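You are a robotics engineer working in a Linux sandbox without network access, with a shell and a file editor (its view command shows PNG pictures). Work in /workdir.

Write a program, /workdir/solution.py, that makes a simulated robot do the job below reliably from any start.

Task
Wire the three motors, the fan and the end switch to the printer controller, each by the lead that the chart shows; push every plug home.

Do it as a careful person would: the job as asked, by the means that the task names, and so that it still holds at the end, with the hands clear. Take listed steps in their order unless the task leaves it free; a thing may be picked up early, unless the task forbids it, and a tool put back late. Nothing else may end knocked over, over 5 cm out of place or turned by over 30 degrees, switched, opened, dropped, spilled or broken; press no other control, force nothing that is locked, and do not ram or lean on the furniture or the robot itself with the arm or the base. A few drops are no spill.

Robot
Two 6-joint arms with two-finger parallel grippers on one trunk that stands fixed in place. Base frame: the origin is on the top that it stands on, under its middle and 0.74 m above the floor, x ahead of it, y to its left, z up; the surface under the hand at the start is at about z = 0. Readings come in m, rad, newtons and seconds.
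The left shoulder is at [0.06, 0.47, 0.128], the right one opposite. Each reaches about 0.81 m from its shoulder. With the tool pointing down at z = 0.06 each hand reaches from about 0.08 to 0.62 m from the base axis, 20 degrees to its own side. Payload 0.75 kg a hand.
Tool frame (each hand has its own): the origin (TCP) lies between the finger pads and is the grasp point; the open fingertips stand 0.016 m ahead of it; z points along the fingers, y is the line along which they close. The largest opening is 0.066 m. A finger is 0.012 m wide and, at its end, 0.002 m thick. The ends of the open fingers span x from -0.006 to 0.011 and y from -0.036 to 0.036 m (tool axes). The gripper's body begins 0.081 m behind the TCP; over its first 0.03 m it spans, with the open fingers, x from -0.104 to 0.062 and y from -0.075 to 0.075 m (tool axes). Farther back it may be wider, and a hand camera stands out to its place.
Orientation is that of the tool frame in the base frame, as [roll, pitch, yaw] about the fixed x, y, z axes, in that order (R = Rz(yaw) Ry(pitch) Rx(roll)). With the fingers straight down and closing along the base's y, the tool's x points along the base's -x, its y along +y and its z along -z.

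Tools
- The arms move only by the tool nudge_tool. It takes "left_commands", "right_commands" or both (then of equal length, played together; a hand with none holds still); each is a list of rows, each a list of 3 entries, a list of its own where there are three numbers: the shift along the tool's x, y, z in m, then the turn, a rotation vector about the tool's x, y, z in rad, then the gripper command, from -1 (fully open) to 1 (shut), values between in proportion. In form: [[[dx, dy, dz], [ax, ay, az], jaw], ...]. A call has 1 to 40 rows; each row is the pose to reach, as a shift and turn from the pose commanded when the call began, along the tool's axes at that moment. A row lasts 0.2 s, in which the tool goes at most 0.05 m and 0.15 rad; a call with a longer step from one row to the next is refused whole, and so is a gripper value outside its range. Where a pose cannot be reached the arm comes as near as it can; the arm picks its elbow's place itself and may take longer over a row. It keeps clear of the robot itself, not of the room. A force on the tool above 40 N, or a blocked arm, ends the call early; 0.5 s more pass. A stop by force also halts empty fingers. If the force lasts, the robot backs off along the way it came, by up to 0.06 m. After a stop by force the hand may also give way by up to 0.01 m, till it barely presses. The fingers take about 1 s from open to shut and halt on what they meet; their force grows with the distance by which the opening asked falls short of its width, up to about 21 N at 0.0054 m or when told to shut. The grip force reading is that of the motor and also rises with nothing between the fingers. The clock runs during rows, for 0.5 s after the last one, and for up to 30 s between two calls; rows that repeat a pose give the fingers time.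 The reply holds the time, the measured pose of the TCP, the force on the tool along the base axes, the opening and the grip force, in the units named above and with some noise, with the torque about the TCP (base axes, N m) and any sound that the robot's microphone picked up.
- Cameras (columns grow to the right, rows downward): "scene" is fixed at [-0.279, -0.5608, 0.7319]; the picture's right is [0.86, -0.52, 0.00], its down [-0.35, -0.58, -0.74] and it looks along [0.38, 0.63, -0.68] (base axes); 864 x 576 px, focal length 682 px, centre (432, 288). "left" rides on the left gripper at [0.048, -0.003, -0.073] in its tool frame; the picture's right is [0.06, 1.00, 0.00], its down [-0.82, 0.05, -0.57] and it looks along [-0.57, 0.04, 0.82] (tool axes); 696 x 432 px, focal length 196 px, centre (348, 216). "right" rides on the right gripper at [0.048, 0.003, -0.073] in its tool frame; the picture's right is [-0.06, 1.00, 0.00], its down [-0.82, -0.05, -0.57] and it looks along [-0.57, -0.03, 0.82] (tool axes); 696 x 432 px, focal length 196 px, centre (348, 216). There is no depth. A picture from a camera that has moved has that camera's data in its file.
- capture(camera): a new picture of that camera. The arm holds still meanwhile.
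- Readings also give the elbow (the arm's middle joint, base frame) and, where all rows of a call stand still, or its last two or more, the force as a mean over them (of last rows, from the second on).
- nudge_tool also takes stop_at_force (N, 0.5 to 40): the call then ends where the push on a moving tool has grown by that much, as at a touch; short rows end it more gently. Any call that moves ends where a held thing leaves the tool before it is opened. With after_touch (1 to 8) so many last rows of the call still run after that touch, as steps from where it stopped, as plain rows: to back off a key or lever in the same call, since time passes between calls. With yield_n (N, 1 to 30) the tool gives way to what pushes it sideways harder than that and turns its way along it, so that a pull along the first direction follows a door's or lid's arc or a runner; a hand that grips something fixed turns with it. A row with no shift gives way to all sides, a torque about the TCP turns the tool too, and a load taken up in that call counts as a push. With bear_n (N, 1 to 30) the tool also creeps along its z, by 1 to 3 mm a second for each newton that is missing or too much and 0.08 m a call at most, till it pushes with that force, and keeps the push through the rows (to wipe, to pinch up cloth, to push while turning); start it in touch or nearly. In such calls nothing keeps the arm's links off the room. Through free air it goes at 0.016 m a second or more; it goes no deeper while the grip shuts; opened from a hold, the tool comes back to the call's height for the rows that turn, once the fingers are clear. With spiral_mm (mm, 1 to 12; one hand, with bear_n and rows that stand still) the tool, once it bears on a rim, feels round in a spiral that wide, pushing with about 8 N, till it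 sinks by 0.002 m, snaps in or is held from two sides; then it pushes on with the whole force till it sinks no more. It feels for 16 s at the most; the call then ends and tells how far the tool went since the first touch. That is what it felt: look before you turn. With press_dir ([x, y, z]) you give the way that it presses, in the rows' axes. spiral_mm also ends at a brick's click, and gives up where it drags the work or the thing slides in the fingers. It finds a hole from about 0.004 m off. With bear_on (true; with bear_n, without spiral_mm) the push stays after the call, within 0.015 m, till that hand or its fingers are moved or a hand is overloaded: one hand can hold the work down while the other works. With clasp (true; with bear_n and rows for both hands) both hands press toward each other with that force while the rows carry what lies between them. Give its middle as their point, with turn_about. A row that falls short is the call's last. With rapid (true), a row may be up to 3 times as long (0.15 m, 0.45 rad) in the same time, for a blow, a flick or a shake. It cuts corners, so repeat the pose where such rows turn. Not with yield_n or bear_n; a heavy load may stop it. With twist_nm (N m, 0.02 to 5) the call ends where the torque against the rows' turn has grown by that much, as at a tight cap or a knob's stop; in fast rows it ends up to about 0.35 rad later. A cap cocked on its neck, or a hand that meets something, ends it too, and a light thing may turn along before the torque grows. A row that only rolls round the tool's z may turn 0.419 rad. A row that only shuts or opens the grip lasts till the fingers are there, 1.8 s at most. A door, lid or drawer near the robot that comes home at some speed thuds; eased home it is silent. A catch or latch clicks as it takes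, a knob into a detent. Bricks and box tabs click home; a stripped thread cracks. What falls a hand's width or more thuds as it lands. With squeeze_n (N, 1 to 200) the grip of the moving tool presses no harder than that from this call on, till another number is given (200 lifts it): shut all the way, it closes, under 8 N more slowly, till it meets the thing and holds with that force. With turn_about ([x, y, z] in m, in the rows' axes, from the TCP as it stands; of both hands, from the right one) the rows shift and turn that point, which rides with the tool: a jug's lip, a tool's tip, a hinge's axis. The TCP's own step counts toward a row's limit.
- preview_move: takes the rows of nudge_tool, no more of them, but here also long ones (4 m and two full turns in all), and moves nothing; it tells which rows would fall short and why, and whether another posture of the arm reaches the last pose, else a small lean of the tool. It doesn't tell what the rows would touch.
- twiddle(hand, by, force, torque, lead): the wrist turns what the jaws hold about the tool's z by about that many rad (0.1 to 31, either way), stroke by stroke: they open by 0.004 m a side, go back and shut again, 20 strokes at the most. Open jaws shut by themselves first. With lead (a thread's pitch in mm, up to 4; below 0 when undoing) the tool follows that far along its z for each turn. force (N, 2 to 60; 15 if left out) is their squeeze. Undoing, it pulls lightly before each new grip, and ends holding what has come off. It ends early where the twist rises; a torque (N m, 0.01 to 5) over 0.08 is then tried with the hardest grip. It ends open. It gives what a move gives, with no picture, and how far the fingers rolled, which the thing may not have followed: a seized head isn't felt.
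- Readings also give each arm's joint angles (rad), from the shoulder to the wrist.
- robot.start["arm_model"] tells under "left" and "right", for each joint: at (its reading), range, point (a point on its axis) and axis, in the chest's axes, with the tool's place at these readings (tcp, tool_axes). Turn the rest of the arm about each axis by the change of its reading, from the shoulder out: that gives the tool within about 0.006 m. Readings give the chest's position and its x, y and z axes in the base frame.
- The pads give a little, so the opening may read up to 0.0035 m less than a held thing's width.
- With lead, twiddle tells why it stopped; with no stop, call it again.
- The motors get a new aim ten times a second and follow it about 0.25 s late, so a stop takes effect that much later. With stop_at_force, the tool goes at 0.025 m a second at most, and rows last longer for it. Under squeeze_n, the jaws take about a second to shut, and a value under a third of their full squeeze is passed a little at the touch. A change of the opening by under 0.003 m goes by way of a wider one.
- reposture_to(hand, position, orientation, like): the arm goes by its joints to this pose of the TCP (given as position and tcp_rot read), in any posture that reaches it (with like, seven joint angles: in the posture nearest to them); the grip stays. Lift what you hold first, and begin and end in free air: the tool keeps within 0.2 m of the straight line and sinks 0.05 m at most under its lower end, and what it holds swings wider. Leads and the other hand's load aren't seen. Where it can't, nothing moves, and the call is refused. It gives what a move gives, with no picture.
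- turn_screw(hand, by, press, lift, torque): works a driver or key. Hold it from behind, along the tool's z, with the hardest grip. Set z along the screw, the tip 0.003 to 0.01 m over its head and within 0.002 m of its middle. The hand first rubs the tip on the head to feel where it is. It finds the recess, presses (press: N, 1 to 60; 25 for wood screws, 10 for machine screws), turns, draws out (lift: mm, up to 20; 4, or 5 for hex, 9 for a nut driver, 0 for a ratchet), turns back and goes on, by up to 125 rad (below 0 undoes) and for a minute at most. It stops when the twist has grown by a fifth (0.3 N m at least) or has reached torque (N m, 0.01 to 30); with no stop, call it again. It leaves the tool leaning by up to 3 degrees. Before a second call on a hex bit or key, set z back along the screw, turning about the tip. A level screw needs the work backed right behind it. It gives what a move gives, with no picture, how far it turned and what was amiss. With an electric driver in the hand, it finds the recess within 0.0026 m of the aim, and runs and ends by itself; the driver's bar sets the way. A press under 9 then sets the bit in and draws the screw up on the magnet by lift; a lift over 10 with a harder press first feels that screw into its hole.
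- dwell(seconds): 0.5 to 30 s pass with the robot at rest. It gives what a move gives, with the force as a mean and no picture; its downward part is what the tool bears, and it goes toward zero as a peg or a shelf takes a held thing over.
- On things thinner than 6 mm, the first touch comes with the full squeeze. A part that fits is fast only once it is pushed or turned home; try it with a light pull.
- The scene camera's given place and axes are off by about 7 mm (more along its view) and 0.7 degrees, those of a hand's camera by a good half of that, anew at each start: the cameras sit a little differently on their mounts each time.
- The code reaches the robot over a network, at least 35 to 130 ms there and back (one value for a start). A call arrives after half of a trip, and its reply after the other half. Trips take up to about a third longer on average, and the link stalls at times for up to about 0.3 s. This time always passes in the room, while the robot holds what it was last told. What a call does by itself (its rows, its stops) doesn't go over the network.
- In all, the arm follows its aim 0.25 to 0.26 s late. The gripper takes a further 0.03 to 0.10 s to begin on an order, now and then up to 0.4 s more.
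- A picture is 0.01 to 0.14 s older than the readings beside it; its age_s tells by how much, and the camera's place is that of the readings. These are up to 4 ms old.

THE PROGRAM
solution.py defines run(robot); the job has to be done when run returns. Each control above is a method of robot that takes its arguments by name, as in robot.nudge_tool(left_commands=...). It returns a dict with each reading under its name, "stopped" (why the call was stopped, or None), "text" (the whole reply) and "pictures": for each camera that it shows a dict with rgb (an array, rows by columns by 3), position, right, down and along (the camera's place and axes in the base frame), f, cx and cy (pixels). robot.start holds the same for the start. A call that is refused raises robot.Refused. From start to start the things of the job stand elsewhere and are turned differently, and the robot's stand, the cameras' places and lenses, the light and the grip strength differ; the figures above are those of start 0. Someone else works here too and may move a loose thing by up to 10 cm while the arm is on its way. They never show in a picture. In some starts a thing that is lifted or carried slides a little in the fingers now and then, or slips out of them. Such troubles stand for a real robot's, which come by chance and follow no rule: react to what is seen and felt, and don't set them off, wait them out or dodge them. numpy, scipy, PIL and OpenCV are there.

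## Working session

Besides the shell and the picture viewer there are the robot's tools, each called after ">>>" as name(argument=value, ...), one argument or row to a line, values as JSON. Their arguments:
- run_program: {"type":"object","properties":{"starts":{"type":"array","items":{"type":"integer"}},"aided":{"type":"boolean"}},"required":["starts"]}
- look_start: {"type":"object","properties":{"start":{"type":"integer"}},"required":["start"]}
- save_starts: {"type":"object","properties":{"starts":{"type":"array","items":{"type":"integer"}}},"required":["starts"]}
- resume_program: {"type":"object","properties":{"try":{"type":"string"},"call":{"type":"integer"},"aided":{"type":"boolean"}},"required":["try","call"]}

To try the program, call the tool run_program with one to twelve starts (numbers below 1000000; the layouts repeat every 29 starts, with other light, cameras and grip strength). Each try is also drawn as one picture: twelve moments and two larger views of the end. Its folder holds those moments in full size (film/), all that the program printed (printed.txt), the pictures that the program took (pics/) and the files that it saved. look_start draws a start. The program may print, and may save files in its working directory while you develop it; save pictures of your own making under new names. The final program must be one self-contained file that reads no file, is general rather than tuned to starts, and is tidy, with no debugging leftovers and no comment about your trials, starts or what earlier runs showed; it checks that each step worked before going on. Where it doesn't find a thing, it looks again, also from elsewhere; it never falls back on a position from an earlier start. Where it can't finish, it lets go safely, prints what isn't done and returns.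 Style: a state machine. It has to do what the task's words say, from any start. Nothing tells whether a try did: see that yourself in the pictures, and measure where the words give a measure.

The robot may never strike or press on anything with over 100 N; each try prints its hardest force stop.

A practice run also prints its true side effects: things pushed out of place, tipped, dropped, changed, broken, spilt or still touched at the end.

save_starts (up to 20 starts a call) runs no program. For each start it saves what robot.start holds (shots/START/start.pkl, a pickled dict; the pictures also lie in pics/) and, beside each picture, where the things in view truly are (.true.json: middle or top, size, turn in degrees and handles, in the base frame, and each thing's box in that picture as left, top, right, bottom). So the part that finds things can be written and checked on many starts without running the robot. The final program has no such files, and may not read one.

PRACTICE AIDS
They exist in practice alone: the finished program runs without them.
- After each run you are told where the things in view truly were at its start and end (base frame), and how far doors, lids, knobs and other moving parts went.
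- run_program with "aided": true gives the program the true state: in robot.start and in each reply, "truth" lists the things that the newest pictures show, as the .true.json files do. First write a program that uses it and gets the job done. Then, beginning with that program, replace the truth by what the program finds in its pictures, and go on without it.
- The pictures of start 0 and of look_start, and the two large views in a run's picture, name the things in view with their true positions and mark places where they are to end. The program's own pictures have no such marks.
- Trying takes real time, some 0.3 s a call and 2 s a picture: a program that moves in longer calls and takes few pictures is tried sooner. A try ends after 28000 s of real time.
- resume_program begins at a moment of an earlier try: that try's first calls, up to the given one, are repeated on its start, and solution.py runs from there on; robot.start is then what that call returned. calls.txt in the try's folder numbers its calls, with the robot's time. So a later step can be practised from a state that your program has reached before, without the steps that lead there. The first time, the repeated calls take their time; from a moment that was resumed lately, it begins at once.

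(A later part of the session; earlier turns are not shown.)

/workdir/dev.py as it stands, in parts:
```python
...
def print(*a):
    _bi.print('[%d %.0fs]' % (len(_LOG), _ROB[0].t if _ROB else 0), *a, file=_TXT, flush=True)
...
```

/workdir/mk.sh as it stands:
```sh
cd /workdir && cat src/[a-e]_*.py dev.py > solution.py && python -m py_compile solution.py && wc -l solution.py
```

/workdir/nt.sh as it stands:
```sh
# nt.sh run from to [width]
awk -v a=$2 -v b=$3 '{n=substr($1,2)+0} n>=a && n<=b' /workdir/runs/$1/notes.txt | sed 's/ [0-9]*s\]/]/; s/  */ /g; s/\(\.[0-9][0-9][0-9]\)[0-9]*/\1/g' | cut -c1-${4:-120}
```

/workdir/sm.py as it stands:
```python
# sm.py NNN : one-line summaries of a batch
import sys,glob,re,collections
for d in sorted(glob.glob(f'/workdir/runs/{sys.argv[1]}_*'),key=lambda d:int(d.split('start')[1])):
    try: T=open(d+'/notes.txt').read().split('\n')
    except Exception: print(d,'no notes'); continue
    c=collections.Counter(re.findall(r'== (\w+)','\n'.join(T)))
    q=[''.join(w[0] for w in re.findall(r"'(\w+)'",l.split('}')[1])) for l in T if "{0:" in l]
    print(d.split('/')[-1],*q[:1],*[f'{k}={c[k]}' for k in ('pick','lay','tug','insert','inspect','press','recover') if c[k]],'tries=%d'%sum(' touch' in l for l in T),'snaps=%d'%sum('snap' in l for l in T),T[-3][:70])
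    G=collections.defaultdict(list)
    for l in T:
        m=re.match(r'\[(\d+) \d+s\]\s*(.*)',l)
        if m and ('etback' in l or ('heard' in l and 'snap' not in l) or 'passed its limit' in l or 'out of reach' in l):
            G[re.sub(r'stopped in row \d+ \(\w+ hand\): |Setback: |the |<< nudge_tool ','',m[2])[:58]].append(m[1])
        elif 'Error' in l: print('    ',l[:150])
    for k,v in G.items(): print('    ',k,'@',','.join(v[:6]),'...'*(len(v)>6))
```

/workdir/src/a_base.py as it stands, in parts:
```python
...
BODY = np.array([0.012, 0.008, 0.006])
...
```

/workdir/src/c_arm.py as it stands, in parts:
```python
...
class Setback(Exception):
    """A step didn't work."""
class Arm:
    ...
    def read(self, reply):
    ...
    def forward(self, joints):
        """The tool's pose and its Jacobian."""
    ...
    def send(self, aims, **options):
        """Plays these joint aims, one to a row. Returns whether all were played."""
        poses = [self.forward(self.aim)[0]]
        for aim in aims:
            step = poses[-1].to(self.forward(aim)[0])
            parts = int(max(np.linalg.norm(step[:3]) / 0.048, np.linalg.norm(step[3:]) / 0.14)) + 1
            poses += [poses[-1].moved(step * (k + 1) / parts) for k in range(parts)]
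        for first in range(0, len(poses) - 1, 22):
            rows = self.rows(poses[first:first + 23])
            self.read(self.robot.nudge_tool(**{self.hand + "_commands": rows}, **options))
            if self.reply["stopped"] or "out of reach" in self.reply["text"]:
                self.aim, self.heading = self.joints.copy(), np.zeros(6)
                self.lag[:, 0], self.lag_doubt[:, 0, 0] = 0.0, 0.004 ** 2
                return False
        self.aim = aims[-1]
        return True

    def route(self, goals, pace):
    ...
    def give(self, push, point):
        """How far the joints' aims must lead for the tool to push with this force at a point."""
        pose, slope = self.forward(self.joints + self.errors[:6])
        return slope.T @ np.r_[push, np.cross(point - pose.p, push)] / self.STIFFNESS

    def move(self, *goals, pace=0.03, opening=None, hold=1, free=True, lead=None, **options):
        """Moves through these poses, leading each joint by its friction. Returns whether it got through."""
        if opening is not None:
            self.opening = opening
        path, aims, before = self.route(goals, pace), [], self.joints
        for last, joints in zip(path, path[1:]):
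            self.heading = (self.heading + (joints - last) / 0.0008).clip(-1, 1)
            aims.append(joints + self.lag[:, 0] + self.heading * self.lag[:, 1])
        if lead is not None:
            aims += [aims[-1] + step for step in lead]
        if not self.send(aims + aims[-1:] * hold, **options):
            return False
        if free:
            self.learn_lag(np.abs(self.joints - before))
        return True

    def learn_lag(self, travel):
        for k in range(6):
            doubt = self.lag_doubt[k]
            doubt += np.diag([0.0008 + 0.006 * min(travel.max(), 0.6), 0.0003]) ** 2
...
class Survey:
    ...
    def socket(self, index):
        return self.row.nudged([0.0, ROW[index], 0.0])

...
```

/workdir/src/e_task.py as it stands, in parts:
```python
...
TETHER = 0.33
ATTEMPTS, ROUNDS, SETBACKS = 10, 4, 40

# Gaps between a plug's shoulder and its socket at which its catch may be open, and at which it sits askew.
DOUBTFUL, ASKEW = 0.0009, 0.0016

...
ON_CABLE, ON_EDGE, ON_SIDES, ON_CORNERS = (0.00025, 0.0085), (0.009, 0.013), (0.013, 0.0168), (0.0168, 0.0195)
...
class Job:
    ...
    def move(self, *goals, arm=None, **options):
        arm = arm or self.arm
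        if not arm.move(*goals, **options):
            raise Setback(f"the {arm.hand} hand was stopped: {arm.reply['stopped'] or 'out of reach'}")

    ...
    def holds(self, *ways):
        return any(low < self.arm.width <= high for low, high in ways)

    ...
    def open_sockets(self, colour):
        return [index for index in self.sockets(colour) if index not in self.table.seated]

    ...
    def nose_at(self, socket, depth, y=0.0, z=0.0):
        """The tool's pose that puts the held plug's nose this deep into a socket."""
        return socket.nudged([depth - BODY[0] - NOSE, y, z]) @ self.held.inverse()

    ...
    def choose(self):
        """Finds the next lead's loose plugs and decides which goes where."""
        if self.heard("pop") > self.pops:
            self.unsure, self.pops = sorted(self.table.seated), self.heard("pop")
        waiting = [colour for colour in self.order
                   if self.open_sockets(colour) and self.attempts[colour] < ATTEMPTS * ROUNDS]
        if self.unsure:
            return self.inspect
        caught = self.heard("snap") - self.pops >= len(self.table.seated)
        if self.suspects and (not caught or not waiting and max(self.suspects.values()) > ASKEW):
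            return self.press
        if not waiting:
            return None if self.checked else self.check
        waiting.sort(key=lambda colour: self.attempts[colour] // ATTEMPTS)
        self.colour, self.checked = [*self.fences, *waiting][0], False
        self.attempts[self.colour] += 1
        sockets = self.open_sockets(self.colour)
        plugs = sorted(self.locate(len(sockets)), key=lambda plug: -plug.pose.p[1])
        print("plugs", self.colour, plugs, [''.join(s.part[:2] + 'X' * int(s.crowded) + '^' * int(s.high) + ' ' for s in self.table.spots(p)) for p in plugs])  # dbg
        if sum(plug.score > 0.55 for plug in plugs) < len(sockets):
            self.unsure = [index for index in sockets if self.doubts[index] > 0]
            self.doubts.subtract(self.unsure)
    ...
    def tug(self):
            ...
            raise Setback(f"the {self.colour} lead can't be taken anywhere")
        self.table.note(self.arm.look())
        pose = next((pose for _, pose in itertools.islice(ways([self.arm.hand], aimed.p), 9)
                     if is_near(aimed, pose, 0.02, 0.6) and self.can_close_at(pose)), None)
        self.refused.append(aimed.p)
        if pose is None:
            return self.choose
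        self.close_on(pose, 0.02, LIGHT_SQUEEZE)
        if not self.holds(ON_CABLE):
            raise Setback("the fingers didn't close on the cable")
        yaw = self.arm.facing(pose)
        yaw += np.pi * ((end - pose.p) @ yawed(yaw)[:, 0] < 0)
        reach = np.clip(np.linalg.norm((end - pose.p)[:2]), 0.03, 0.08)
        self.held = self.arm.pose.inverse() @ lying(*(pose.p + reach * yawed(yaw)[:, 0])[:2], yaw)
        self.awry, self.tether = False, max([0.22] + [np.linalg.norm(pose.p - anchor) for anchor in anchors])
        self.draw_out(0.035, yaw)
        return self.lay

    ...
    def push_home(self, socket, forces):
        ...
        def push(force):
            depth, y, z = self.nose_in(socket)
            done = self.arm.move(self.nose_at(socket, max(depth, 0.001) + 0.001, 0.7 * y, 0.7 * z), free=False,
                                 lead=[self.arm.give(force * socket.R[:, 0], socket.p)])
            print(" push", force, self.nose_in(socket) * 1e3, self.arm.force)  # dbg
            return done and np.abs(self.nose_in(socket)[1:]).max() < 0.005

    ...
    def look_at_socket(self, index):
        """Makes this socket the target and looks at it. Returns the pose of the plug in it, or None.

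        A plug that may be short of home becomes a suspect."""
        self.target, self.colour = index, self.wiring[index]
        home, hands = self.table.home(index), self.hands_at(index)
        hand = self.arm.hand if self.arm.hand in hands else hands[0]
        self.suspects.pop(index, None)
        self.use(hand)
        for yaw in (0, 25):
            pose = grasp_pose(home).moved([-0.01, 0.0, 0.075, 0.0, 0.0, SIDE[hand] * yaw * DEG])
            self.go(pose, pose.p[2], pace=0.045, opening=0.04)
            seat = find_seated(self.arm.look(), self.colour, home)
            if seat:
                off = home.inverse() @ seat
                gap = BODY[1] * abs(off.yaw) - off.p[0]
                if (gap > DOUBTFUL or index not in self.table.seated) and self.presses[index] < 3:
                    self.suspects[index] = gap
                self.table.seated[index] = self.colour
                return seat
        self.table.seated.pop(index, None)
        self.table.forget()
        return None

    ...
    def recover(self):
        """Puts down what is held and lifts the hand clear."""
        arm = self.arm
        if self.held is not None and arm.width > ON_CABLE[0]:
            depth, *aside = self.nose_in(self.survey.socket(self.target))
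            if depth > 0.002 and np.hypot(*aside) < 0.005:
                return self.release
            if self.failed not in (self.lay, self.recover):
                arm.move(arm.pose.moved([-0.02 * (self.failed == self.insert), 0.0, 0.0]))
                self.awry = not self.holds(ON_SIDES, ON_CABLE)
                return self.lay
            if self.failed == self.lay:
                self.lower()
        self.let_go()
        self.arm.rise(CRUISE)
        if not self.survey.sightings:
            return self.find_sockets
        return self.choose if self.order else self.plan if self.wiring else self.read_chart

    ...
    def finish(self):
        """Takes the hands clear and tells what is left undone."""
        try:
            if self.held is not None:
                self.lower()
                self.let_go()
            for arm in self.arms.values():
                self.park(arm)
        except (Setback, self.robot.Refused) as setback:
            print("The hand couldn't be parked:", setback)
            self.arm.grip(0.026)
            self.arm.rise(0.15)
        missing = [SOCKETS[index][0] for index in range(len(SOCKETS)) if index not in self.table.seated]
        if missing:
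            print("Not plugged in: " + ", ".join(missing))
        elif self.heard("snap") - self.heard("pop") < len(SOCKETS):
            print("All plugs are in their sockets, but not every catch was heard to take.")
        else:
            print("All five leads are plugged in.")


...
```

```bash
cd /workdir; mkdir -p old/src_024 && cp src/* old/src_024/ && python - <<'E'
import re
def sub(path, a, b):
    s=open(path).read(); assert s.count(a)==1,(path,a,s.count(a)); open(path,'w').write(s.replace(a,b))
C='src/c_arm.py'; T='src/e_task.py'
sub(C,'''                self.aim, self.heading = self.joints.copy(), np.zeros(6)
                self.lag[:, 0], self.lag_doubt[:, 0, 0] = 0.0, 0.004 ** 2
                return False
        self.aim = aims[-1]
        return True
''','''                return self.give_up_aim()
        self.aim = aims[-1]
        return True

    def give_up_aim(self):
        """Goes on from where the arm has got to, as the robot does when a move falls short. Returns False."""
        self.aim, self.heading = self.joints.copy(), np.zeros(6)
        self.lag[:, 0], self.lag_doubt[:, 0, 0] = 0.0, 0.004 ** 2
        return False
''')
sub(C,'''        if free:
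            self.learn_lag(np.abs(self.joints - before))
        return True
''','''        if free:
            if np.linalg.norm(self.forward(self.aim)[0].p - self.forward(self.joints)[0].p) > 0.04:
                print("ADRIFT")  # dbg
                return self.give_up_aim()
            self.learn_lag(np.abs(self.joints - before))
        return True
''')
sub(T,'''raise Setback(f"the {arm.hand} hand was stopped: {arm.reply['stopped'] or 'out of reach'}")''',
      '''raise Setback(f"the {arm.hand} hand was stopped: {arm.reply['stopped'] or 'it fell short'}")''')
sub(T,'''            done = self.arm.move(self.nose_at(socket, max(depth, 0.001) + 0.001, 0.7 * y, 0.7 * z), free=False,
                                 lead=[self.arm.give(force * socket.R[:, 0], socket.p)])
''','''            lead = self.arm.give(force * socket.R[:, 0], socket.p)
            done = self.arm.move(self.nose_at(socket, max(depth, 0.001) + 0.001, 0.7 * y, 0.7 * z), free=False,
                                 lead=[lead] * 5 + [0.3 * lead], hold=0)
''')
sub(T,'''        if not self.holds(ON_CABLE):
            raise Setback("the fingers didn't close on the cable")''','''        if self.arm.width > ON_CABLE[1]:
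            raise Setback("the fingers didn't close on the cable alone")''')
sub(T,'''        if self.held is not None and arm.width > ON_CABLE[0]:
            depth''','''        if self.held is not None:
            depth''')
sub(T,'ATTEMPTS, ROUNDS, SETBACKS = 10, 4, 40','ATTEMPTS, ROUND, SETBACKS = 200, 10, 80')
sub(T,'''        waiting = [colour for colour in self.order
                   if self.open_sockets(colour) and self.attempts[colour] < ATTEMPTS * ROUNDS]
''','''        waiting = [colour for colour in self.order
                   if self.open_sockets(colour) and sum(self.attempts.values()) < ATTEMPTS]
''')
sub(T,'self.attempts[colour] // ATTEMPTS)','self.attempts[colour] // ROUND)')
E
cat gp.py | head -40; cat sk.py | head -30; cat tb.py | head -30
```

```text
import glob,re,sys
from lg import *
out=[]
for f in sorted(sum([glob.glob(f'runs/{b}_*/notes.txt') for b in sys.argv[1:]],[])):
    d=f.split('/')[1]; T=open(f).read().split('\n'); L=load(d); last=None
    for n,l in enumerate(T):
        m=re.match(r"\[(\d+) \d+s\]\s+seated fit \[(.*?)\] (\S+) (\S+) (\S+)",l)
        if m and n and '== inspect' in T[n-1] and float(m[5])>0.4:
            p=[float(x) for x in m[2].split()]; yaw=float(m[3]); mm=re.search(r"\['(\w+)'\] (\d)",T[n+1])
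            if not mm: continue
            k=int(mm[2]); tr=[x for x in L[int(m[1])-1][2].get('truth',[]) if x['name']==mm[1]+' plug' and x['centre'][0]>0.26 and (abs(x['centre'][1]-0.025)<0.12)==(2<=k<=6)]
            if tr: out.append((8*abs(yaw)*np.pi/180-p[0],p[0],yaw,(tr[0]['yaw']+180)%180-90,tr[0]['tilt']-90,tr[0]['centre'][0],k,d[4:]))
out.sort(reverse=True); print(len(out),np.percentile([o[0] for o in out],[50,80,90,95]))
for o in out:
    if 0.95<o[0]<2.3 or o[0]<0.95 and max(abs(o[3]),abs(o[4]))>3: print('%.2f d%.2f y%.1f | true %d %d %.3f s%d %s'%o)
# sk.py run : skew of seated plugs over time (changes only)
import sys
from lg import *
for run in sys.argv[1:]:
    L=load(run); last={}
    print('==',run)
    for i,l in enumerate(L):
        T=l[2].get('truth')
        if not T: continue
        for x in T:
            if x['name'].endswith(' plug'):
                c=x['centre']
                if c[0]>0.268 and 0.026<c[2]<0.034:
                    key=(x['name'],abs(c[1]-0.025)<0.12)
                    sk=(x['yaw']+180)%180-90
                    v=(sk,x['tilt']-90)
                    o=last.get(key)
                    if o is None and max(map(abs,v))>4 or o is not None and max(abs(v[0]-o[0]),abs(v[1]-o[1]))>=3:
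                        print(i,l[0],x['name'],c,v); last[key]=v
                    elif o is None: last[key]=v
import os,glob,re,sys,pickle
from lg import *
rows=[]
for f in sorted(glob.glob('runs/01[589]_*/notes.txt')+glob.glob('runs/02[124-9]_*/notes.txt')):
    d=f.split('/')[1]; t=open(f).read(); s=int(d.split('start')[1])
    m=re.search(r"\} \[('[a-z]+'.*?)\]",t)
    order=''.join(x[0] for x in re.findall(r"'(\w+)'",m.group(1))) if m else '?'
    t=t.split('SPOILT')[0]
    n=int(re.findall(r"^\[(\d+)",t,re.M)[-1])
    rows.append((s%29,d[:3],order,n,t.count('pop'),t.count('== tug')))
last=None
for r in sorted(rows):
    if r[0]!=last:
        d=[x for x in sorted(glob.glob('runs/0[12]*_start*'))[::-1] if os.path.exists(x+'/log.pkl') and int(x.split('start')[1])%29==r[0] and x[5:8] in('018','019','022','024','015','021')][0].split('/')[1]
        T=load(d)[0][2].get('truth') or []
        g=lambda c:' '.join('(%d,%d)'%(x['centre'][0]*100,round(x['centre'][1]*100)) for x in T if x['name'].startswith(c))
        print('\nL%d R%s P%s |'%(r[0],g('red'),g('purple')),end=' '); last=r[0]
    print('%s:%s %d p%d t%d;'%r[1:],end=' ')
```

```bash
cd /workdir; ls runs | wc -l; ls runs | awk -F_ '{print $1}' | uniq -c | tr '\n' ';'; ls runs/024_start68; python sm.py 024 | cut -c1-170 | head -60
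```

```text
95
      1 002;      1 003;      3 004;      4 005;      3 006;      1 007;      1 008;      4 009;      3 010;      1 011;      8 012;      4 013;      1 014;      8 015;      1 016;      1 017;      8 018;      8 019;      8 020;      1 021;     12 022;      1 023;     12 024;calls.txt
film
film.png
log.pkl
notes.txt
pics
printed.txt
solution.py
024_start58 rpygbrygbp pick=20 lay=8 tug=1 insert=12 inspect=23 press=2 tries=12 snaps=12 [961 1144s] All five leads are plugged in.
     ['heard: pop, pop'] @ 268 
024_start60 rypgbrygbp pick=19 lay=5 tug=1 insert=12 inspect=39 press=3 recover=4 tries=12 snaps=12 [930 1146s] All five leads are plugged in.
     ['heard: pop'] @ 535,724 
     fingers didn't close on plug alone @ 586,601,720 
     other hand didn't get plug by its sides @ 694 
024_start62 rypgbrygbp pick=13 lay=3 tug=1 insert=10 inspect=20 press=2 tries=10 snaps=10 [611 721s] All five leads are plugged in.
024_start63 rpygbrygbp pick=15 lay=6 tug=6 insert=10 inspect=20 press=3 recover=5 tries=10 snaps=10 [931 1079s] All five leads are plugged in.
     fingers didn't close on cable @ 397,428,496,531,615 
024_start64 rypgbrygbp pick=13 lay=3 insert=11 inspect=20 press=2 tries=10 snaps=10 [626 765s] All five leads are plugged in.
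024_start68 ypgrbrygbp pick=61 lay=30 tug=32 insert=18 inspect=62 press=6 recover=14 tries=18 snaps=18 [2873 3841s] Not plugged in: X port
     ["left hand out of reach, approached as far as arm can: ro @ 563 
     left hand was stopped: out of reach @ 563 
     ['heard: pop'] @ 639,814,1589,1662 
     fingers didn't close on cable @ 815,2091,2122,2149,2207,2439 ...
     ['heard: pop, pop, pop'] @ 1019 
     ['heard: pop, pop'] @ 1020 
     fingers didn't close on plug alone @ 1210,1226,1662 
024_start69 rypgbrygbp pick=15 lay=5 tug=1 insert=10 inspect=20 press=2 tries=10 snaps=10 [696 788s] All five leads are plugged in.
024_start70 rypgbrygbp pick=14 lay=3 tug=1 insert=10 inspect=20 press=2 recover=1 tries=10 snaps=10 [685 798s] All five leads are plugged in.
     fingers didn't close on plug alone @ 345 
024_start71 rypgbrygbp pick=13 lay=4 tug=2 insert=10 inspect=20 press=2 recover=1 tries=10 snaps=10 [667 742s] All five leads are plugged in.
     fingers didn't close on cable @ 303 
024_start72 rpygbrygbp pick=12 lay=2 insert=10 inspect=20 press=2 tries=10 snaps=10 [612 675s] All five leads are plugged in.
024_start73 ypgrbrygbp pick=13 lay=4 tug=2 insert=10 inspect=20 press=3 tries=10 snaps=10 [697 744s] All five leads are plugged in.
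024_start76 rpygbrygbp pick=12 lay=2 insert=10 inspect=20 press=1 tries=10 snaps=10 [600 673s] All five leads are plugged in.
```

```bash
cd /workdir; sed -e 's/^for o in out:/for o in out:\n    g=8*abs(o[2])*np.pi\/180; g2=g+max(g,-o[1])\n    if (g2>1.6)!=(o[0]>1.6) or (g2<1.6 and max(abs(o[3]),abs(o[4]))>4): print("%.2f"%g2,"%.2f d%.2f y%.1f | true %d %d %.3f s%d %s"%o)\n    continue/' gp.py > gp2.py; OMP_NUM_THREADS=1 python gp2.py 024 022 | head -40
```

```text
403 [0.1970637  0.66947723 1.68152909 3.02368611]
1.82 1.30 d-0.39 y-6.5 | true -7 -1 0.276 s9 start70
1.60 1.13 d-0.33 y5.7 | true 5 0 0.276 s0 start68
1.50 0.98 d-0.23 y5.4 | true 5 0 0.276 s0 start68
1.85 0.84 d0.09 y-6.6 | true -7 -1 0.276 s9 start70
1.29 0.76 d-0.11 y-4.6 | true -5 0 0.276 s9 start68
1.35 0.68 d-0.01 y-4.8 | true -5 0 0.276 s9 start68
1.16 0.38 d0.20 y-4.1 | true -5 0 0.276 s9 start71
1.29 -0.14 d0.79 y-4.6 | true -5 0 0.276 s9 start71
```

```bash
cd /workdir; python - <<'E'
def sub(path, a, b):
    s=open(path).read(); assert s.count(a)==1,(path,a,s.count(a)); open(path,'w').write(s.replace(a,b))
T='src/e_task.py'
sub(T,'''                gap = BODY[1] * abs(off.yaw) - off.p[0]
''','''                skew = BODY[1] * abs(off.yaw)
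                gap = skew + max(skew, -off.p[0])
''')
sub(T,'DOUBTFUL, ASKEW = 0.0009, 0.0016','DOUBTFUL, ASKEW = 0.0009, 0.0014')
E
sh mk.sh; sh nt.sh 024_start68 540 700 170 | grep -v "aim\|push\|held\|tip" | head -70
```

```text
1761 solution.py
[540] near <red 0.255 0.003 z4.2 yaw-81 s0.35> boX boX no 
[540] == choose ['red'] 2 right
[545] plugs red [<red 0.248 -0.003 z5.4 yaw-7 s0.58 R-16>] ['bo bo no ']
[545] == pick ['red'] 2 left
[550] near <red 0.252 0.003 z7.1 yaw-76 s0.35 R24> bo boX no 
[550] == choose ['red'] 2 right
[550] plugs blue [<blue 0.200 0.340 z5.5 yaw-14 s0.82>, <blue 0.180 0.262 z5.6 yaw-13 s0.82>] ['bo bo no ', 'bo bo no ']
[550] == pick ['blue'] 1 right
[555] near <blue 0.200 0.339 z6.5 yaw-13 s0.80> bo bo no 
[556] spot body facing -13 left
[559] at [-0.633 -0.134 0.073] [ 1.5 -3. 1.1]
[560] width 0.014 [ 0.7 -0.9 3.2]
[563] << nudge_tool ["left hand out of reach, approached as far as the arm can: row 3 (row 3: the arm would meet the robot's body; short by 0.006 m and 0.0 rad)"]
[563] Setback: the left hand was stopped: out of reach
[563] == recover ['blue'] 1 left
[564] == lay ['blue'] 1 left
[565] lay at [0.18 0.144 0.006] 75.0 
[569] down [-0.341 -0.356 0.29 ] [-0.8 -2.3 2.2] 0.014
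[573] == choose ['blue'] 1 left
[576] plugs blue [<blue 0.159 0.213 z5.7 yaw65 s0.84>, <blue 0.182 0.153 z6.2 yaw32 s0.86>] ['bo bo no ', 'bo bo no ']
[576] == pick ['blue'] 1 left
[579] near <blue 0.160 0.212 z5.6 yaw65 s0.81> bo bo no 
[580] spot body facing 65 left
[583] at [-0.273 -0.172 0.2 ] [ 0.3 -1.6 3.7]
[584] width 0.014 [-0.2 -2.3 5.5]
[587] == carry ['blue'] 1 left
[589] carried [ 0.5 -1.5 3.6] 0.014
[590] == insert ['blue'] 1 left
[593] socket [-0.088 0.002 0.112] 0.881
[597] touch [ 0.731 -0.421 -0.426] [-3.7 4.8 0.5]
[602] << nudge_tool ['heard: snap']
[603] == release ['blue'] 1 left
[607] seated fit [ 0.369 0.288 -0.002] 0.498 0.999 0.972
[607] == choose ['blue'] 1 left
[613] plugs blue [<blue 0.243 0.129 z6.1 yaw-36 s0.58 COV>] ['boX^ boX no ']
[613] == pick ['blue'] 4 left
[616] near <blue 0.243 0.127 z6.2 yaw-30 s0.45 COV> boX^ bo no 
[620] nothing near
[620] == choose ['blue'] 4 left
[629] plugs blue [<blue 0.242 0.129 z6.2 yaw-37 s0.57 COV>] ['boX^ boX no ']
[629] == tug ['blue'] 4 left
[636] at [ 0.275 -0.809 -0.029] [-1.1 2.6 4.4]
[637] width 0.003 [-0.5 2.1 5.5]
[639] << nudge_tool ['heard: pop']
[639] == lay ['blue'] 4 left
[640] lay at [0.18 0.146 0.006] 0.0 
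[644] down [ 0.151 0.744 -0.502] [ 0.9 -0.7 3.4] 0.003
[648] == choose ['blue'] 4 left
[648] == inspect ['blue'] 4 left
[651] seated fit [-0.333 -1.442 0.067] 5.741 0.999 0.979
[651] == choose ['red'] 0 left
[651] == inspect ['red'] 0 left
[654] seated fit [ 1.602 0.135 -0.01 ] 7.886 0.318 0.0
[657] seated fit [1.47 0.58 0.006] 0.369 0.357 0.0
[657] == choose ['blue'] 1 left
[657] == inspect ['blue'] 1 left
[660] seated fit [-0.285 0.169 0.02 ] -0.372 0.999 0.965
[660] == choose ['green'] 3 left
[660] == inspect ['green'] 3 left
[663] seated fit [-2.305 3.735 0.067] -11.327 0.999 0.969
[663] == choose ['purple'] 5 left
[663] == inspect ['purple'] 5 left
[668] seated fit [-0.487 0.71 0.006] -2.439 0.999 0.985
[668] == choose ['yellow'] 6 right
[668] == inspect ['yellow'] 6 right
[671] seated fit [-0.002 0.073 -0.043] -0.367 0.999 0.974
[671] == choose ['green'] 7 right
[671] == inspect ['green'] 7 right
[674] seated fit [0.035 0.664 0.007] -1.347 0.999 0.990
[674] == choose ['yellow'] 8 right
```

>>> run_program(
  starts=[87,97,90,101,103,104,88,92,94,96,98,106],
  aided=true,
)

```text
start 87: the program ran to its end; ended at 1620 s after 1208 calls; force stops 0; side effects: none; picture: runs/025_start87/film.png
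truly, at the start (base frame, m): red lead middle [0.066, -0.079, 0.003]; red plug middle [0.176, -0.022, 0.006], turned -81.0 degrees; red plug middle [0.188, -0.101, 0.006], turned -81.0 degrees; blue lead middle [0.076, 0.287, 0.003]; blue plug middle [0.201, 0.281, 0.006], turned -74.0 degrees; green lead middle [0.081, 0.214, 0.003]; green plug middle [0.195, 0.218, 0.006], turned -110.0 degrees; green plug middle [0.194, 0.152, 0.006], turned -104.0 degrees; yellow lead middle [0.011, -0.24, 0.003]; yellow plug middle [0.135, -0.242, 0.006], turned -110.0 degrees; yellow plug middle [0.107, -0.317, 0.006], turned -110.0 degrees; purple lead middle [0.116, -0.01, 0.003]; purple plug middle [0.208, 0.069, 0.006], turned -69.0 degrees; purple plug middle [0.236, -0.006, 0.006], turned -69.0 degrees; wiring chart middle [0.508, -0.033, 0.133], turned -96.0 degrees
truly, at the end (base frame, m): red lead middle [0.21, 0.116, 0.023]; red plug middle [0.276, 0.27, 0.03], turned -90.0 degrees; red plug middle [0.277, 0.08, 0.03], turned -90.0 degrees; blue lead middle [0.172, 0.081, 0.014]; blue plug middle [0.276, 0.175, 0.03], turned -90.0 degrees; blue plug middle [0.276, 0.001, 0.03], turned -91.0 degrees; green lead middle [0.175, -0.055, 0.017]; green plug middle [0.276, 0.04, 0.03], turned -90.0 degrees; green plug middle [0.277, -0.175, 0.03], turned -90.0 degrees; yellow lead middle [0.166, -0.176, 0.015]; yellow plug middle [0.276, -0.08, 0.03], turned -89.0 degrees; yellow plug middle [0.277, -0.265, 0.03], turned -90.0 degrees; purple lead middle [0.254, -0.186, 0.012]; purple plug middle [0.277, -0.04, 0.03], turned 90.0 degrees; purple plug middle [0.277, -0.35, 0.03], turned 90.0 degrees; wiring chart middle [0.508, -0.033, 0.133], turned -96.0 degrees
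[1209 1620s] All five leads are plugged in.

start 97: the program ran to its end; ended at 767 s after 612 calls; force stops 0; side effects: none; picture: runs/025_start97/film.png
truly, at the start (base frame, m): red lead middle [0.115, -0.04, 0.003]; red plug middle [0.243, -0.014, 0.006], turned -109.0 degrees; red plug middle [0.217, -0.09, 0.006], turned -109.0 degrees; blue lead middle [0.073, 0.329, 0.003]; blue plug middle [0.196, 0.34, 0.006], turned -104.0 degrees; blue plug middle [0.177, 0.262, 0.006], turned -104.0 degrees; green lead middle [0.126, 0.161, 0.003]; green plug middle [0.25, 0.167, 0.006], turned -106.0 degrees; green plug middle [0.228, 0.09, 0.006], turned -106.0 degrees; yellow lead middle [0.095, -0.351, 0.003]; yellow plug middle [0.178, -0.259, 0.006], turned -61.0 degrees; yellow plug middle [0.217, -0.329, 0.006], turned -61.0 degrees; purple lead middle [0.048, -0.001, 0.003]; purple plug middle [0.172, 0.008, 0.006], turned -105.0 degrees; purple plug middle [0.152, -0.07, 0.006], turned -105.0 degrees; wiring chart middle [0.511, -0.107, 0.133], turned -88.0 degrees
truly, at the end (base frame, m): red lead middle [0.183, 0.135, 0.016]; red plug middle [0.276, 0.27, 0.03], turned -90.0 degrees; red plug middle [0.276, 0.08, 0.031], turned -90.0 degrees; blue lead middle [0.165, 0.086, 0.013]; blue plug middle [0.276, 0.175, 0.029], turned -90.0 degrees; blue plug middle [0.276, 0.0, 0.03], turned -90.0 degrees; green lead middle [0.178, -0.043, 0.017]; green plug middle [0.276, 0.04, 0.03], turned -90.0 degrees; green plug middle [0.276, -0.175, 0.03], turned -90.0 degrees; yellow lead middle [0.166, -0.174, 0.011]; yellow plug middle [0.276, -0.08, 0.03], turned -90.0 degrees; yellow plug middle [0.276, -0.265, 0.03], turned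 -90.0 degrees; purple lead middle [0.189, -0.194, 0.017]; purple plug middle [0.276, -0.04, 0.03], turned -90.0 degrees; purple plug middle [0.276, -0.349, 0.03], turned -94.0 degrees; wiring chart middle [0.511, -0.107, 0.133], turned -88.0 degrees
[613 767s] All five leads are plugged in.

start 90: the program ran to its end; ended at 747 s after 606 calls; force stops 1, the hardest at 54 N; side effects: none; picture: runs/025_start90/film.png
truly, at the start (base frame, m): red lead middle [0.129, -0.132, 0.005]; red plug middle [0.246, -0.098, 0.006], turned -93.0 degrees; red plug middle [0.242, -0.177, 0.006], turned -93.0 degrees; blue lead middle [0.008, 0.318, 0.003]; blue plug middle [0.129, 0.293, 0.006], turned -121.0 degrees; blue plug middle [0.088, 0.224, 0.006], turned -121.0 degrees; green lead middle [0.079, 0.139, 0.003]; green plug middle [0.191, 0.193, 0.006], turned -83.0 degrees; green plug middle [0.2, 0.113, 0.006], turned -83.0 degrees; yellow lead middle [-0.023, -0.157, 0.002]; yellow plug middle [0.101, -0.163, 0.006], turned -111.0 degrees; yellow plug middle [0.071, -0.237, 0.006], turned -111.0 degrees; purple lead middle [0.124, -0.039, 0.003]; purple plug middle [0.22, 0.04, 0.006], turned -69.0 degrees; purple plug middle [0.248, -0.035, 0.006], turned -69.0 degrees; wiring chart middle [0.501, -0.097, 0.133], turned -94.0 degrees
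truly, at the end (base frame, m): red lead middle [0.189, 0.136, 0.015]; red plug middle [0.276, 0.27, 0.03], turned -90.0 degrees; red plug middle [0.276, 0.08, 0.03], turned -90.0 degrees; blue lead middle [0.165, 0.086, 0.014]; blue plug middle [0.276, 0.175, 0.03], turned -90.0 degrees; blue plug middle [0.276, 0.0, 0.03], turned -90.0 degrees; green lead middle [0.17, -0.063, 0.013]; green plug middle [0.276, 0.04, 0.029], turned -90.0 degrees; green plug middle [0.277, -0.175, 0.03], turned -90.0 degrees; yellow lead middle [0.166, -0.172, 0.013]; yellow plug middle [0.277, -0.08, 0.03], turned -90.0 degrees; yellow plug middle [0.276, -0.265, 0.029], turned -90.0 degrees; purple lead middle [0.191, -0.192, 0.014]; purple plug middle [0.277, -0.04, 0.03], turned -90.0 degrees; purple plug middle [0.276, -0.349, 0.03], turned -92.0 degrees; wiring chart middle [0.501, -0.097, 0.133], turned -94.0 degrees
[607 747s] All five leads are plugged in.

start 101: the program ran to its end; ended at 728 s after 599 calls; force stops 0; side effects: none; picture: runs/025_start101/film.png
truly, at the start (base frame, m): red lead middle [0.014, -0.096, 0.003]; red plug middle [0.134, -0.064, 0.006], turned -93.0 degrees; red plug middle [0.129, -0.144, 0.006], turned -94.0 degrees; blue lead middle [0.007, 0.24, 0.004]; blue plug middle [0.089, 0.333, 0.006], turned -59.0 degrees; blue plug middle [0.129, 0.264, 0.006], turned -61.0 degrees; green lead middle [0.025, 0.203, 0.003]; green plug middle [0.148, 0.181, 0.006], turned -121.0 degrees; green plug middle [0.107, 0.111, 0.006], turned -115.0 degrees; yellow lead middle [0.116, -0.196, 0.003]; yellow plug middle [0.233, -0.152, 0.006], turned -89.0 degrees; yellow plug middle [0.234, -0.232, 0.006], turned -89.0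 degrees; purple lead middle [0.098, -0.065, 0.003]; purple plug middle [0.187, 0.021, 0.006], turned -65.0 degrees; purple plug middle [0.221, -0.051, 0.006], turned -65.0 degrees; wiring chart middle [0.498, 0.056, 0.133], turned -89.0 degrees
truly, at the end (base frame, m): red lead middle [0.176, 0.152, 0.018]; red plug middle [0.276, 0.27, 0.031], turned -89.0 degrees; red plug middle [0.276, 0.08, 0.03], turned -90.0 degrees; blue lead middle [0.165, 0.085, 0.014]; blue plug middle [0.276, 0.175, 0.03], turned -90.0 degrees; blue plug middle [0.277, 0.0, 0.03], turned -90.0 degrees; green lead middle [0.175, -0.049, 0.014]; green plug middle [0.276, 0.04, 0.03], turned -90.0 degrees; green plug middle [0.277, -0.175, 0.03], turned -90.0 degrees; yellow lead middle [0.167, -0.175, 0.011]; yellow plug middle [0.277, -0.08, 0.03], turned -90.0 degrees; yellow plug middle [0.277, -0.265, 0.03], turned -90.0 degrees; purple lead middle [0.19, -0.193, 0.017]; purple plug middle [0.276, -0.04, 0.03], turned -90.0 degrees; purple plug middle [0.276, -0.35, 0.03], turned -92.0 degrees; wiring chart middle [0.498, 0.056, 0.133], turned -89.0 degrees
[600 728s] All five leads are plugged in.

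start 103: the program ran to its end; ended at 922 s after 709 calls; force stops 0; side effects: none; picture: runs/025_start103/film.png
truly, at the start (base frame, m): red lead middle [0.035, -0.17, 0.003]; red plug middle [0.131, -0.092, 0.006], turned -70.0 degrees; red plug middle [0.159, -0.166, 0.007], turned -70.0 degrees; blue lead middle [0.109, 0.352, 0.003]; blue plug middle [0.232, 0.365, 0.006], turned -103.0 degrees; blue plug middle [0.214, 0.287, 0.006], turned -103.0 degrees; green lead middle [0.134, 0.181, 0.003]; green plug middle [0.245, 0.237, 0.006], turned -82.0 degrees; green plug middle [0.256, 0.158, 0.006], turned -82.0 degrees; yellow lead middle [0.059, -0.203, 0.004]; yellow plug middle [0.179, -0.249, 0.006], turned -129.0 degrees; yellow plug middle [0.118, -0.308, 0.006], turned -127.0 degrees; purple lead middle [0.069, -0.07, 0.003]; purple plug middle [0.155, 0.01, 0.006], turned -58.0 degrees; purple plug middle [0.197, -0.058, 0.006], turned -58.0 degrees; wiring chart middle [0.513, 0.001, 0.133], turned -87.0 degrees
truly, at the end (base frame, m): red lead middle [0.224, 0.112, 0.021]; red plug middle [0.276, 0.27, 0.03], turned -89.0 degrees; red plug middle [0.276, 0.08, 0.03], turned -90.0 degrees; blue lead middle [0.165, 0.087, 0.014]; blue plug middle [0.277, 0.175, 0.03], turned -90.0 degrees; blue plug middle [0.276, 0.0, 0.03], turned -90.0 degrees; green lead middle [0.17, -0.068, 0.013]; green plug middle [0.277, 0.04, 0.03], turned -90.0 degrees; green plug middle [0.276, -0.175, 0.03], turned -90.0 degrees; yellow lead middle [0.23, -0.116, 0.018]; yellow plug middle [0.276, -0.265, 0.03], turned -90.0 degrees; yellow plug middle [0.276, -0.08, 0.031], turned -91.0 degrees; purple lead middle [0.193, -0.188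, 0.013]; purple plug middle [0.276, -0.04, 0.03], turned -89.0 degrees; purple plug middle [0.276, -0.35, 0.03], turned -91.0 degrees
[710 922s] All five leads are plugged in.

start 104: the program ran to its end; ended at 755 s after 580 calls; force stops 0; side effects: none; picture: runs/025_start104/film.png
truly, at the start (base frame, m): red lead middle [0.118, -0.217, 0.003]; red plug middle [0.213, -0.168, 0.006], turned -64.0 degrees; red plug middle [0.249, -0.239, 0.006], turned -64.0 degrees; blue lead middle [0.108, 0.33, 0.003]; blue plug middle [0.209, 0.401, 0.006], turned -74.0 degrees; blue plug middle [0.231, 0.324, 0.006], turned -74.0 degrees; green lead middle [0.112, 0.079, 0.003]; green plug middle [0.178, 0.183, 0.006], turned -52.0 degrees; green plug middle [0.229, 0.121, 0.006], turned -52.0 degrees; yellow lead middle [0.047, -0.29, 0.003]; yellow plug middle [0.169, -0.267, 0.006], turned -98.0 degrees; yellow plug middle [0.157, -0.347, 0.006], turned -98.0 degrees; purple lead middle [0.104, 0.013, 0.004]; purple plug middle [0.216, 0.065, 0.006], turned -80.0 degrees; purple plug middle [0.224, -0.01, 0.006], turned -84.0 degrees; wiring chart middle [0.503, 0.118, 0.133], turned -90.0 degrees
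truly, at the end (base frame, m): red lead middle [0.178, 0.153, 0.014]; red plug middle [0.276, 0.27, 0.03], turned -90.0 degrees; red plug middle [0.276, 0.08, 0.03], turned -90.0 degrees; blue lead middle [0.165, 0.087, 0.014]; blue plug middle [0.276, 0.175, 0.03], turned -90.0 degrees; blue plug middle [0.276, 0.0, 0.03], turned -90.0 degrees; green lead middle [0.182, -0.056, 0.014]; green plug middle [0.276, 0.04, 0.03], turned -90.0 degrees; green plug middle [0.277, -0.175, 0.03], turned -90.0 degrees; yellow lead middle [0.167, -0.174, 0.012]; yellow plug middle [0.277, -0.08, 0.03], turned -90.0 degrees; yellow plug middle [0.277, -0.265, 0.03], turned -90.0 degrees; purple lead middle [0.191, -0.193, 0.017]; purple plug middle [0.277, -0.04, 0.03], turned -90.0 degrees; purple plug middle [0.277, -0.35, 0.03], turned -90.0 degrees; wiring chart middle [0.503, 0.118, 0.133], turned -90.0 degrees
[581 755s] All five leads are plugged in.

start 88: the program ran to its end; ended at 699 s after 590 calls; force stops 0; side effects: none; picture: runs/025_start88/film.png
truly, at the start (base frame, m): red lead middle [0.051, -0.06, 0.003]; red plug middle [0.173, -0.082, 0.006], turned -119.0 degrees; red plug middle [0.135, -0.152, 0.006], turned -119.0 degrees; blue lead middle [0.127, 0.376, 0.003]; blue plug middle [0.249, 0.357, 0.006], turned -118.0 degrees; blue plug middle [0.212, 0.286, 0.006], turned -118.0 degrees; green lead middle [0.059, 0.198, 0.004]; green plug middle [0.154, 0.277, 0.006], turned -70.0 degrees; green plug middle [0.18, 0.211, 0.006], turned -64.0 degrees; yellow lead middle [0.064, -0.238, 0.003]; yellow plug middle [0.182, -0.203, 0.006], turned -92.0 degrees; yellow plug middle [0.179, -0.283, 0.006], turned -92.0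 degrees; purple lead middle [0.082, 0.14, 0.003]; purple plug middle [0.204, 0.119, 0.006], turned -114.0 degrees; purple plug middle [0.166, 0.049, 0.006], turned -118.0 degrees; wiring chart middle [0.512, 0.097, 0.133], turned -92.0 degrees
truly, at the end (base frame, m): red lead middle [0.189, 0.185, 0.014]; red plug middle [0.276, 0.32, 0.029], turned -90.0 degrees; red plug middle [0.277, 0.13, 0.03], turned -90.0 degrees; blue lead middle [0.165, 0.137, 0.014]; blue plug middle [0.277, 0.225, 0.03], turned -90.0 degrees; blue plug middle [0.276, 0.05, 0.03], turned -90.0 degrees; green lead middle [0.17, -0.012, 0.013]; green plug middle [0.276, 0.09, 0.03], turned -90.0 degrees; green plug middle [0.277, -0.125, 0.03], turned -90.0 degrees; yellow lead middle [0.166, -0.123, 0.012]; yellow plug middle [0.276, -0.03, 0.03], turned -90.0 degrees; yellow plug middle [0.276, -0.215, 0.03], turned -90.0 degrees; purple lead middle [0.19, -0.145, 0.017]; purple plug middle [0.276, 0.01, 0.03], turned -90.0 degrees; purple plug middle [0.276, -0.3, 0.03], turned -90.0 degrees; wiring chart middle [0.512, 0.097, 0.133], turned -92.0 degrees
[591 699s] All five leads are plugged in.

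start 92: the program ran to its end; ended at 718 s after 555 calls; force stops 0; side effects: none; picture: runs/025_start92/film.png
truly, at the start (base frame, m): red lead middle [0.141, -0.146, 0.003]; red plug middle [0.258, -0.104, 0.006], turned -89.0 degrees; red plug middle [0.259, -0.184, 0.006], turned -89.0 degrees; blue lead middle [0.059, 0.383, 0.003]; blue plug middle [0.182, 0.375, 0.006], turned -113.0 degrees; blue plug middle [0.151, 0.301, 0.006], turned -113.0 degrees; green lead middle [0.127, 0.239, 0.003]; green plug middle [0.233, 0.315, 0.006], turned -84.0 degrees; green plug middle [0.241, 0.236, 0.006], turned -84.0 degrees; yellow lead middle [0.033, -0.237, 0.003]; yellow plug middle [0.156, -0.231, 0.006], turned -106.0 degrees; yellow plug middle [0.134, -0.308, 0.006], turned -106.0 degrees; purple lead middle [0.048, 0.019, 0.003]; purple plug middle [0.165, 0.062, 0.006], turned -88.0 degrees; purple plug middle [0.167, -0.018, 0.006], turned -88.0 degrees; wiring chart middle [0.509, 0.068, 0.133], turned -94.0 degrees
truly, at the end (base frame, m): red lead middle [0.166, 0.225, 0.014]; red plug middle [0.276, 0.32, 0.029], turned -89.0 degrees; red plug middle [0.277, 0.13, 0.03], turned -90.0 degrees; blue lead middle [0.165, 0.138, 0.013]; blue plug middle [0.276, 0.225, 0.03], turned -90.0 degrees; blue plug middle [0.276, 0.05, 0.03], turned -90.0 degrees; green lead middle [0.173, -0.029, 0.012]; green plug middle [0.276, 0.09, 0.03], turned -90.0 degrees; green plug middle [0.276, -0.125, 0.029], turned -90.0 degrees; yellow lead middle [0.166, -0.121, 0.015]; yellow plug middle [0.276, -0.03, 0.03], turned -90.0 degrees; yellow plug middle [0.276, -0.215, 0.03], turned -90.0 degrees; purple lead middle [0.197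, -0.142, 0.02]; purple plug middle [0.276, -0.3, 0.03], turned -90.0 degrees; purple plug middle [0.276, 0.01, 0.03], turned 90.0 degrees; wiring chart middle [0.509, 0.068, 0.133], turned -94.0 degrees
[556 718s] All five leads are plugged in.

start 94: the program ran to its end; ended at 634 s after 502 calls; force stops 0; side effects: none; picture: runs/025_start94/film.png
truly, at the start (base frame, m): red lead middle [-0.021, -0.029, 0.002]; red plug middle [0.099, 0.003, 0.006], turned -94.0 degrees; red plug middle [0.094, -0.076, 0.006], turned -94.0 degrees; blue lead middle [0.071, 0.382, 0.003]; blue plug middle [0.19, 0.349, 0.006], turned -124.0 degrees; blue plug middle [0.145, 0.283, 0.006], turned -124.0 degrees; green lead middle [0.084, 0.154, 0.003]; green plug middle [0.205, 0.19, 0.006], turned -93.0 degrees; green plug middle [0.198, 0.115, 0.007], turned -87.0 degrees; yellow lead middle [0.003, -0.226, 0.003]; yellow plug middle [0.123, -0.257, 0.006], turned -123.0 degrees; purple lead middle [0.093, 0.099, 0.004]; purple plug middle [0.212, 0.068, 0.006], turned -123.0 degrees; purple plug middle [0.169, 0.001, 0.006], turned -123.0 degrees; wiring chart middle [0.525, 0.003, 0.133], turned -89.0 degrees
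truly, at the end (base frame, m): red lead middle [0.172, 0.159, 0.01]; red plug middle [0.277, 0.27, 0.03], turned -90.0 degrees; red plug middle [0.276, 0.08, 0.03], turned -90.0 degrees; blue lead middle [0.165, 0.088, 0.016]; blue plug middle [0.277, 0.175, 0.03], turned -90.0 degrees; blue plug middle [0.277, 0.0, 0.03], turned -90.0 degrees; green lead middle [0.222, -0.02, 0.023]; green plug middle [0.277, 0.04, 0.03], turned -90.0 degrees; green plug middle [0.276, -0.175, 0.03], turned -91.0 degrees; yellow lead middle [0.167, -0.174, 0.011]; yellow plug middle [0.276, -0.08, 0.03], turned -90.0 degrees; yellow plug middle [0.276, -0.265, 0.03], turned -90.0 degrees; purple lead middle [0.191, -0.191, 0.018]; purple plug middle [0.276, -0.04, 0.03], turned -89.0 degrees; purple plug middle [0.276, -0.35, 0.03], turned -91.0 degrees
[503 634s] All five leads are plugged in.

start 96: the program ran to its end; ended at 582 s after 479 calls; force stops 0; side effects: none; picture: runs/025_start96/film.png
truly, at the start (base frame, m): red lead middle [0.022, -0.015, 0.003]; red plug middle [0.143, 0.013, 0.006], turned -97.0 degrees; red plug middle [0.133, -0.076, 0.006], turned -100.0 degrees; blue lead middle [0.125, 0.273, 0.003]; blue plug middle [0.238, 0.324, 0.006], turned -85.0 degrees; blue plug middle [0.246, 0.244, 0.006], turned -85.0 degrees; green lead middle [0.101, 0.1, 0.003]; green plug middle [0.191, 0.185, 0.006], turned -65.0 degrees; green plug middle [0.224, 0.112, 0.006], turned -65.0 degrees; yellow lead middle [0.01, -0.313, 0.003]; yellow plug middle [0.121, -0.257, 0.006], turned -82.0 degrees; yellow plug middle [0.132, -0.336, 0.006], turned -82.0 degrees; purple lead middle [0.136, -0.083, 0.003]; purple plug middle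 [0.249, -0.03, 0.006], turned -84.0 degrees; purple plug middle [0.257, -0.11, 0.006], turned -85.0 degrees; wiring chart middle [0.52, -0.025, 0.133], turned -87.0 degrees
truly, at the end (base frame, m): red lead middle [0.186, 0.136, 0.017]; red plug middle [0.276, 0.27, 0.03], turned -88.0 degrees; red plug middle [0.276, 0.08, 0.03], turned -90.0 degrees; blue lead middle [0.167, 0.1, 0.014]; blue plug middle [0.276, 0.175, 0.03], turned -90.0 degrees; blue plug middle [0.276, 0.0, 0.03], turned -90.0 degrees; green lead middle [0.171, -0.059, 0.013]; green plug middle [0.276, 0.041, 0.03], turned -91.0 degrees; green plug middle [0.277, -0.175, 0.03], turned -90.0 degrees; yellow lead middle [0.166, -0.172, 0.012]; yellow plug middle [0.277, -0.08, 0.03], turned -90.0 degrees; yellow plug middle [0.277, -0.265, 0.03], turned -90.0 degrees; purple lead middle [0.191, -0.195, 0.016]; purple plug middle [0.276, -0.04, 0.03], turned -90.0 degrees; purple plug middle [0.277, -0.35, 0.03], turned -90.0 degrees
[480 582s] All five leads are plugged in.

start 98: the program ran to its end; ended at 743 s after 608 calls; force stops 0; side effects: none; picture: runs/025_start98/film.png
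truly, at the start (base frame, m): red lead middle [0.128, -0.149, 0.003]; red plug middle [0.252, -0.148, 0.006], turned -109.0 degrees; red plug middle [0.226, -0.224, 0.006], turned -109.0 degrees; blue lead middle [0.106, 0.21, 0.003]; blue plug middle [0.228, 0.228, 0.006], turned -101.0 degrees; blue plug middle [0.213, 0.149, 0.006], turned -101.0 degrees; green lead middle [0.01, 0.089, 0.004]; green plug middle [0.119, 0.147, 0.006], turned -79.0 degrees; green plug middle [0.132, 0.071, 0.006], turned -81.0 degrees; yellow lead middle [0.097, -0.351, 0.003]; yellow plug middle [0.215, -0.313, 0.006], turned -53.0 degrees; purple lead middle [0.112, 0.014, 0.003]; purple plug middle [0.234, 0.034, 0.006], turned -100.0 degrees; purple plug middle [0.222, -0.045, 0.006], turned -98.0 degrees; wiring chart middle [0.507, 0.071, 0.133], turned -86.0 degrees
truly, at the end (base frame, m): red lead middle [0.167, 0.174, 0.014]; red plug middle [0.276, 0.27, 0.03], turned -90.0 degrees; red plug middle [0.277, 0.08, 0.03], turned -90.0 degrees; blue lead middle [0.165, 0.088, 0.015]; blue plug middle [0.277, 0.175, 0.03], turned -90.0 degrees; blue plug middle [0.276, 0.0, 0.03], turned -90.0 degrees; green lead middle [0.17, -0.07, 0.014]; green plug middle [0.277, 0.04, 0.03], turned -90.0 degrees; green plug middle [0.276, -0.175, 0.03], turned -90.0 degrees; yellow lead middle [0.167, -0.174, 0.012]; yellow plug middle [0.276, -0.08, 0.03], turned -90.0 degrees; yellow plug middle [0.276, -0.265, 0.03], turned -90.0 degrees; purple lead middle [0.19, -0.194, 0.017]; purple plug middle [0.276, -0.04, 0.03], turned -89.0 degrees; purple plug middle [0.276, -0.35, 0.03], turned -90.0 degrees; wiring chart middle [0.507, 0.071, 0.133], turned -86.0 degrees
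[609 743s] All five leads are plugged in.

start 106: the program ran to its end; ended at 708 s after 544 calls; force stops 0; side effects: none; picture: runs/025_start106/film.png
truly, at the start (base frame, m): red lead middle [0.128, -0.182, 0.004]; red plug middle [0.246, -0.162, 0.006], turned -98.0 degrees; red plug middle [0.234, -0.241, 0.006], turned -98.0 degrees; blue lead middle [-0.049, 0.248, 0.001]; blue plug middle [0.074, 0.244, 0.006], turned -110.0 degrees; blue plug middle [0.046, 0.168, 0.007], turned -111.0 degrees; green lead middle [0.023, 0.165, 0.003]; green plug middle [0.145, 0.202, 0.006], turned -89.0 degrees; green plug middle [0.134, 0.143, 0.006], turned -79.0 degrees; yellow lead middle [0.051, -0.209, 0.003]; yellow plug middle [0.159, -0.148, 0.006], turned -79.0 degrees; purple lead middle [0.095, 0.054, 0.003]; purple plug middle [0.219, 0.029, 0.006], turned -114.0 degrees; purple plug middle [0.174, -0.036, 0.006], turned -121.0 degrees; wiring chart middle [0.516, 0.012, 0.133], turned -94.0 degrees
truly, at the end (base frame, m): red lead middle [0.186, 0.141, 0.014]; red plug middle [0.277, 0.27, 0.03], turned -90.0 degrees; red plug middle [0.276, 0.08, 0.03], turned -90.0 degrees; blue lead middle [0.165, 0.087, 0.014]; blue plug middle [0.277, 0.175, 0.03], turned -90.0 degrees; blue plug middle [0.277, 0.0, 0.03], turned -90.0 degrees; green lead middle [0.172, -0.056, 0.014]; green plug middle [0.277, 0.04, 0.03], turned -90.0 degrees; green plug middle [0.276, -0.175, 0.03], turned -90.0 degrees; yellow lead middle [0.167, -0.174, 0.012]; yellow plug middle [0.276, -0.08, 0.03], turned -90.0 degrees; yellow plug middle [0.276, -0.265, 0.03], turned -90.0 degrees; purple lead middle [0.19, -0.195, 0.017]; purple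 plug middle [0.276, -0.04, 0.03], turned -89.0 degrees; purple plug middle [0.277, -0.35, 0.03], turned -90.0 degrees
[545 708s] All five leads are plugged in.
```

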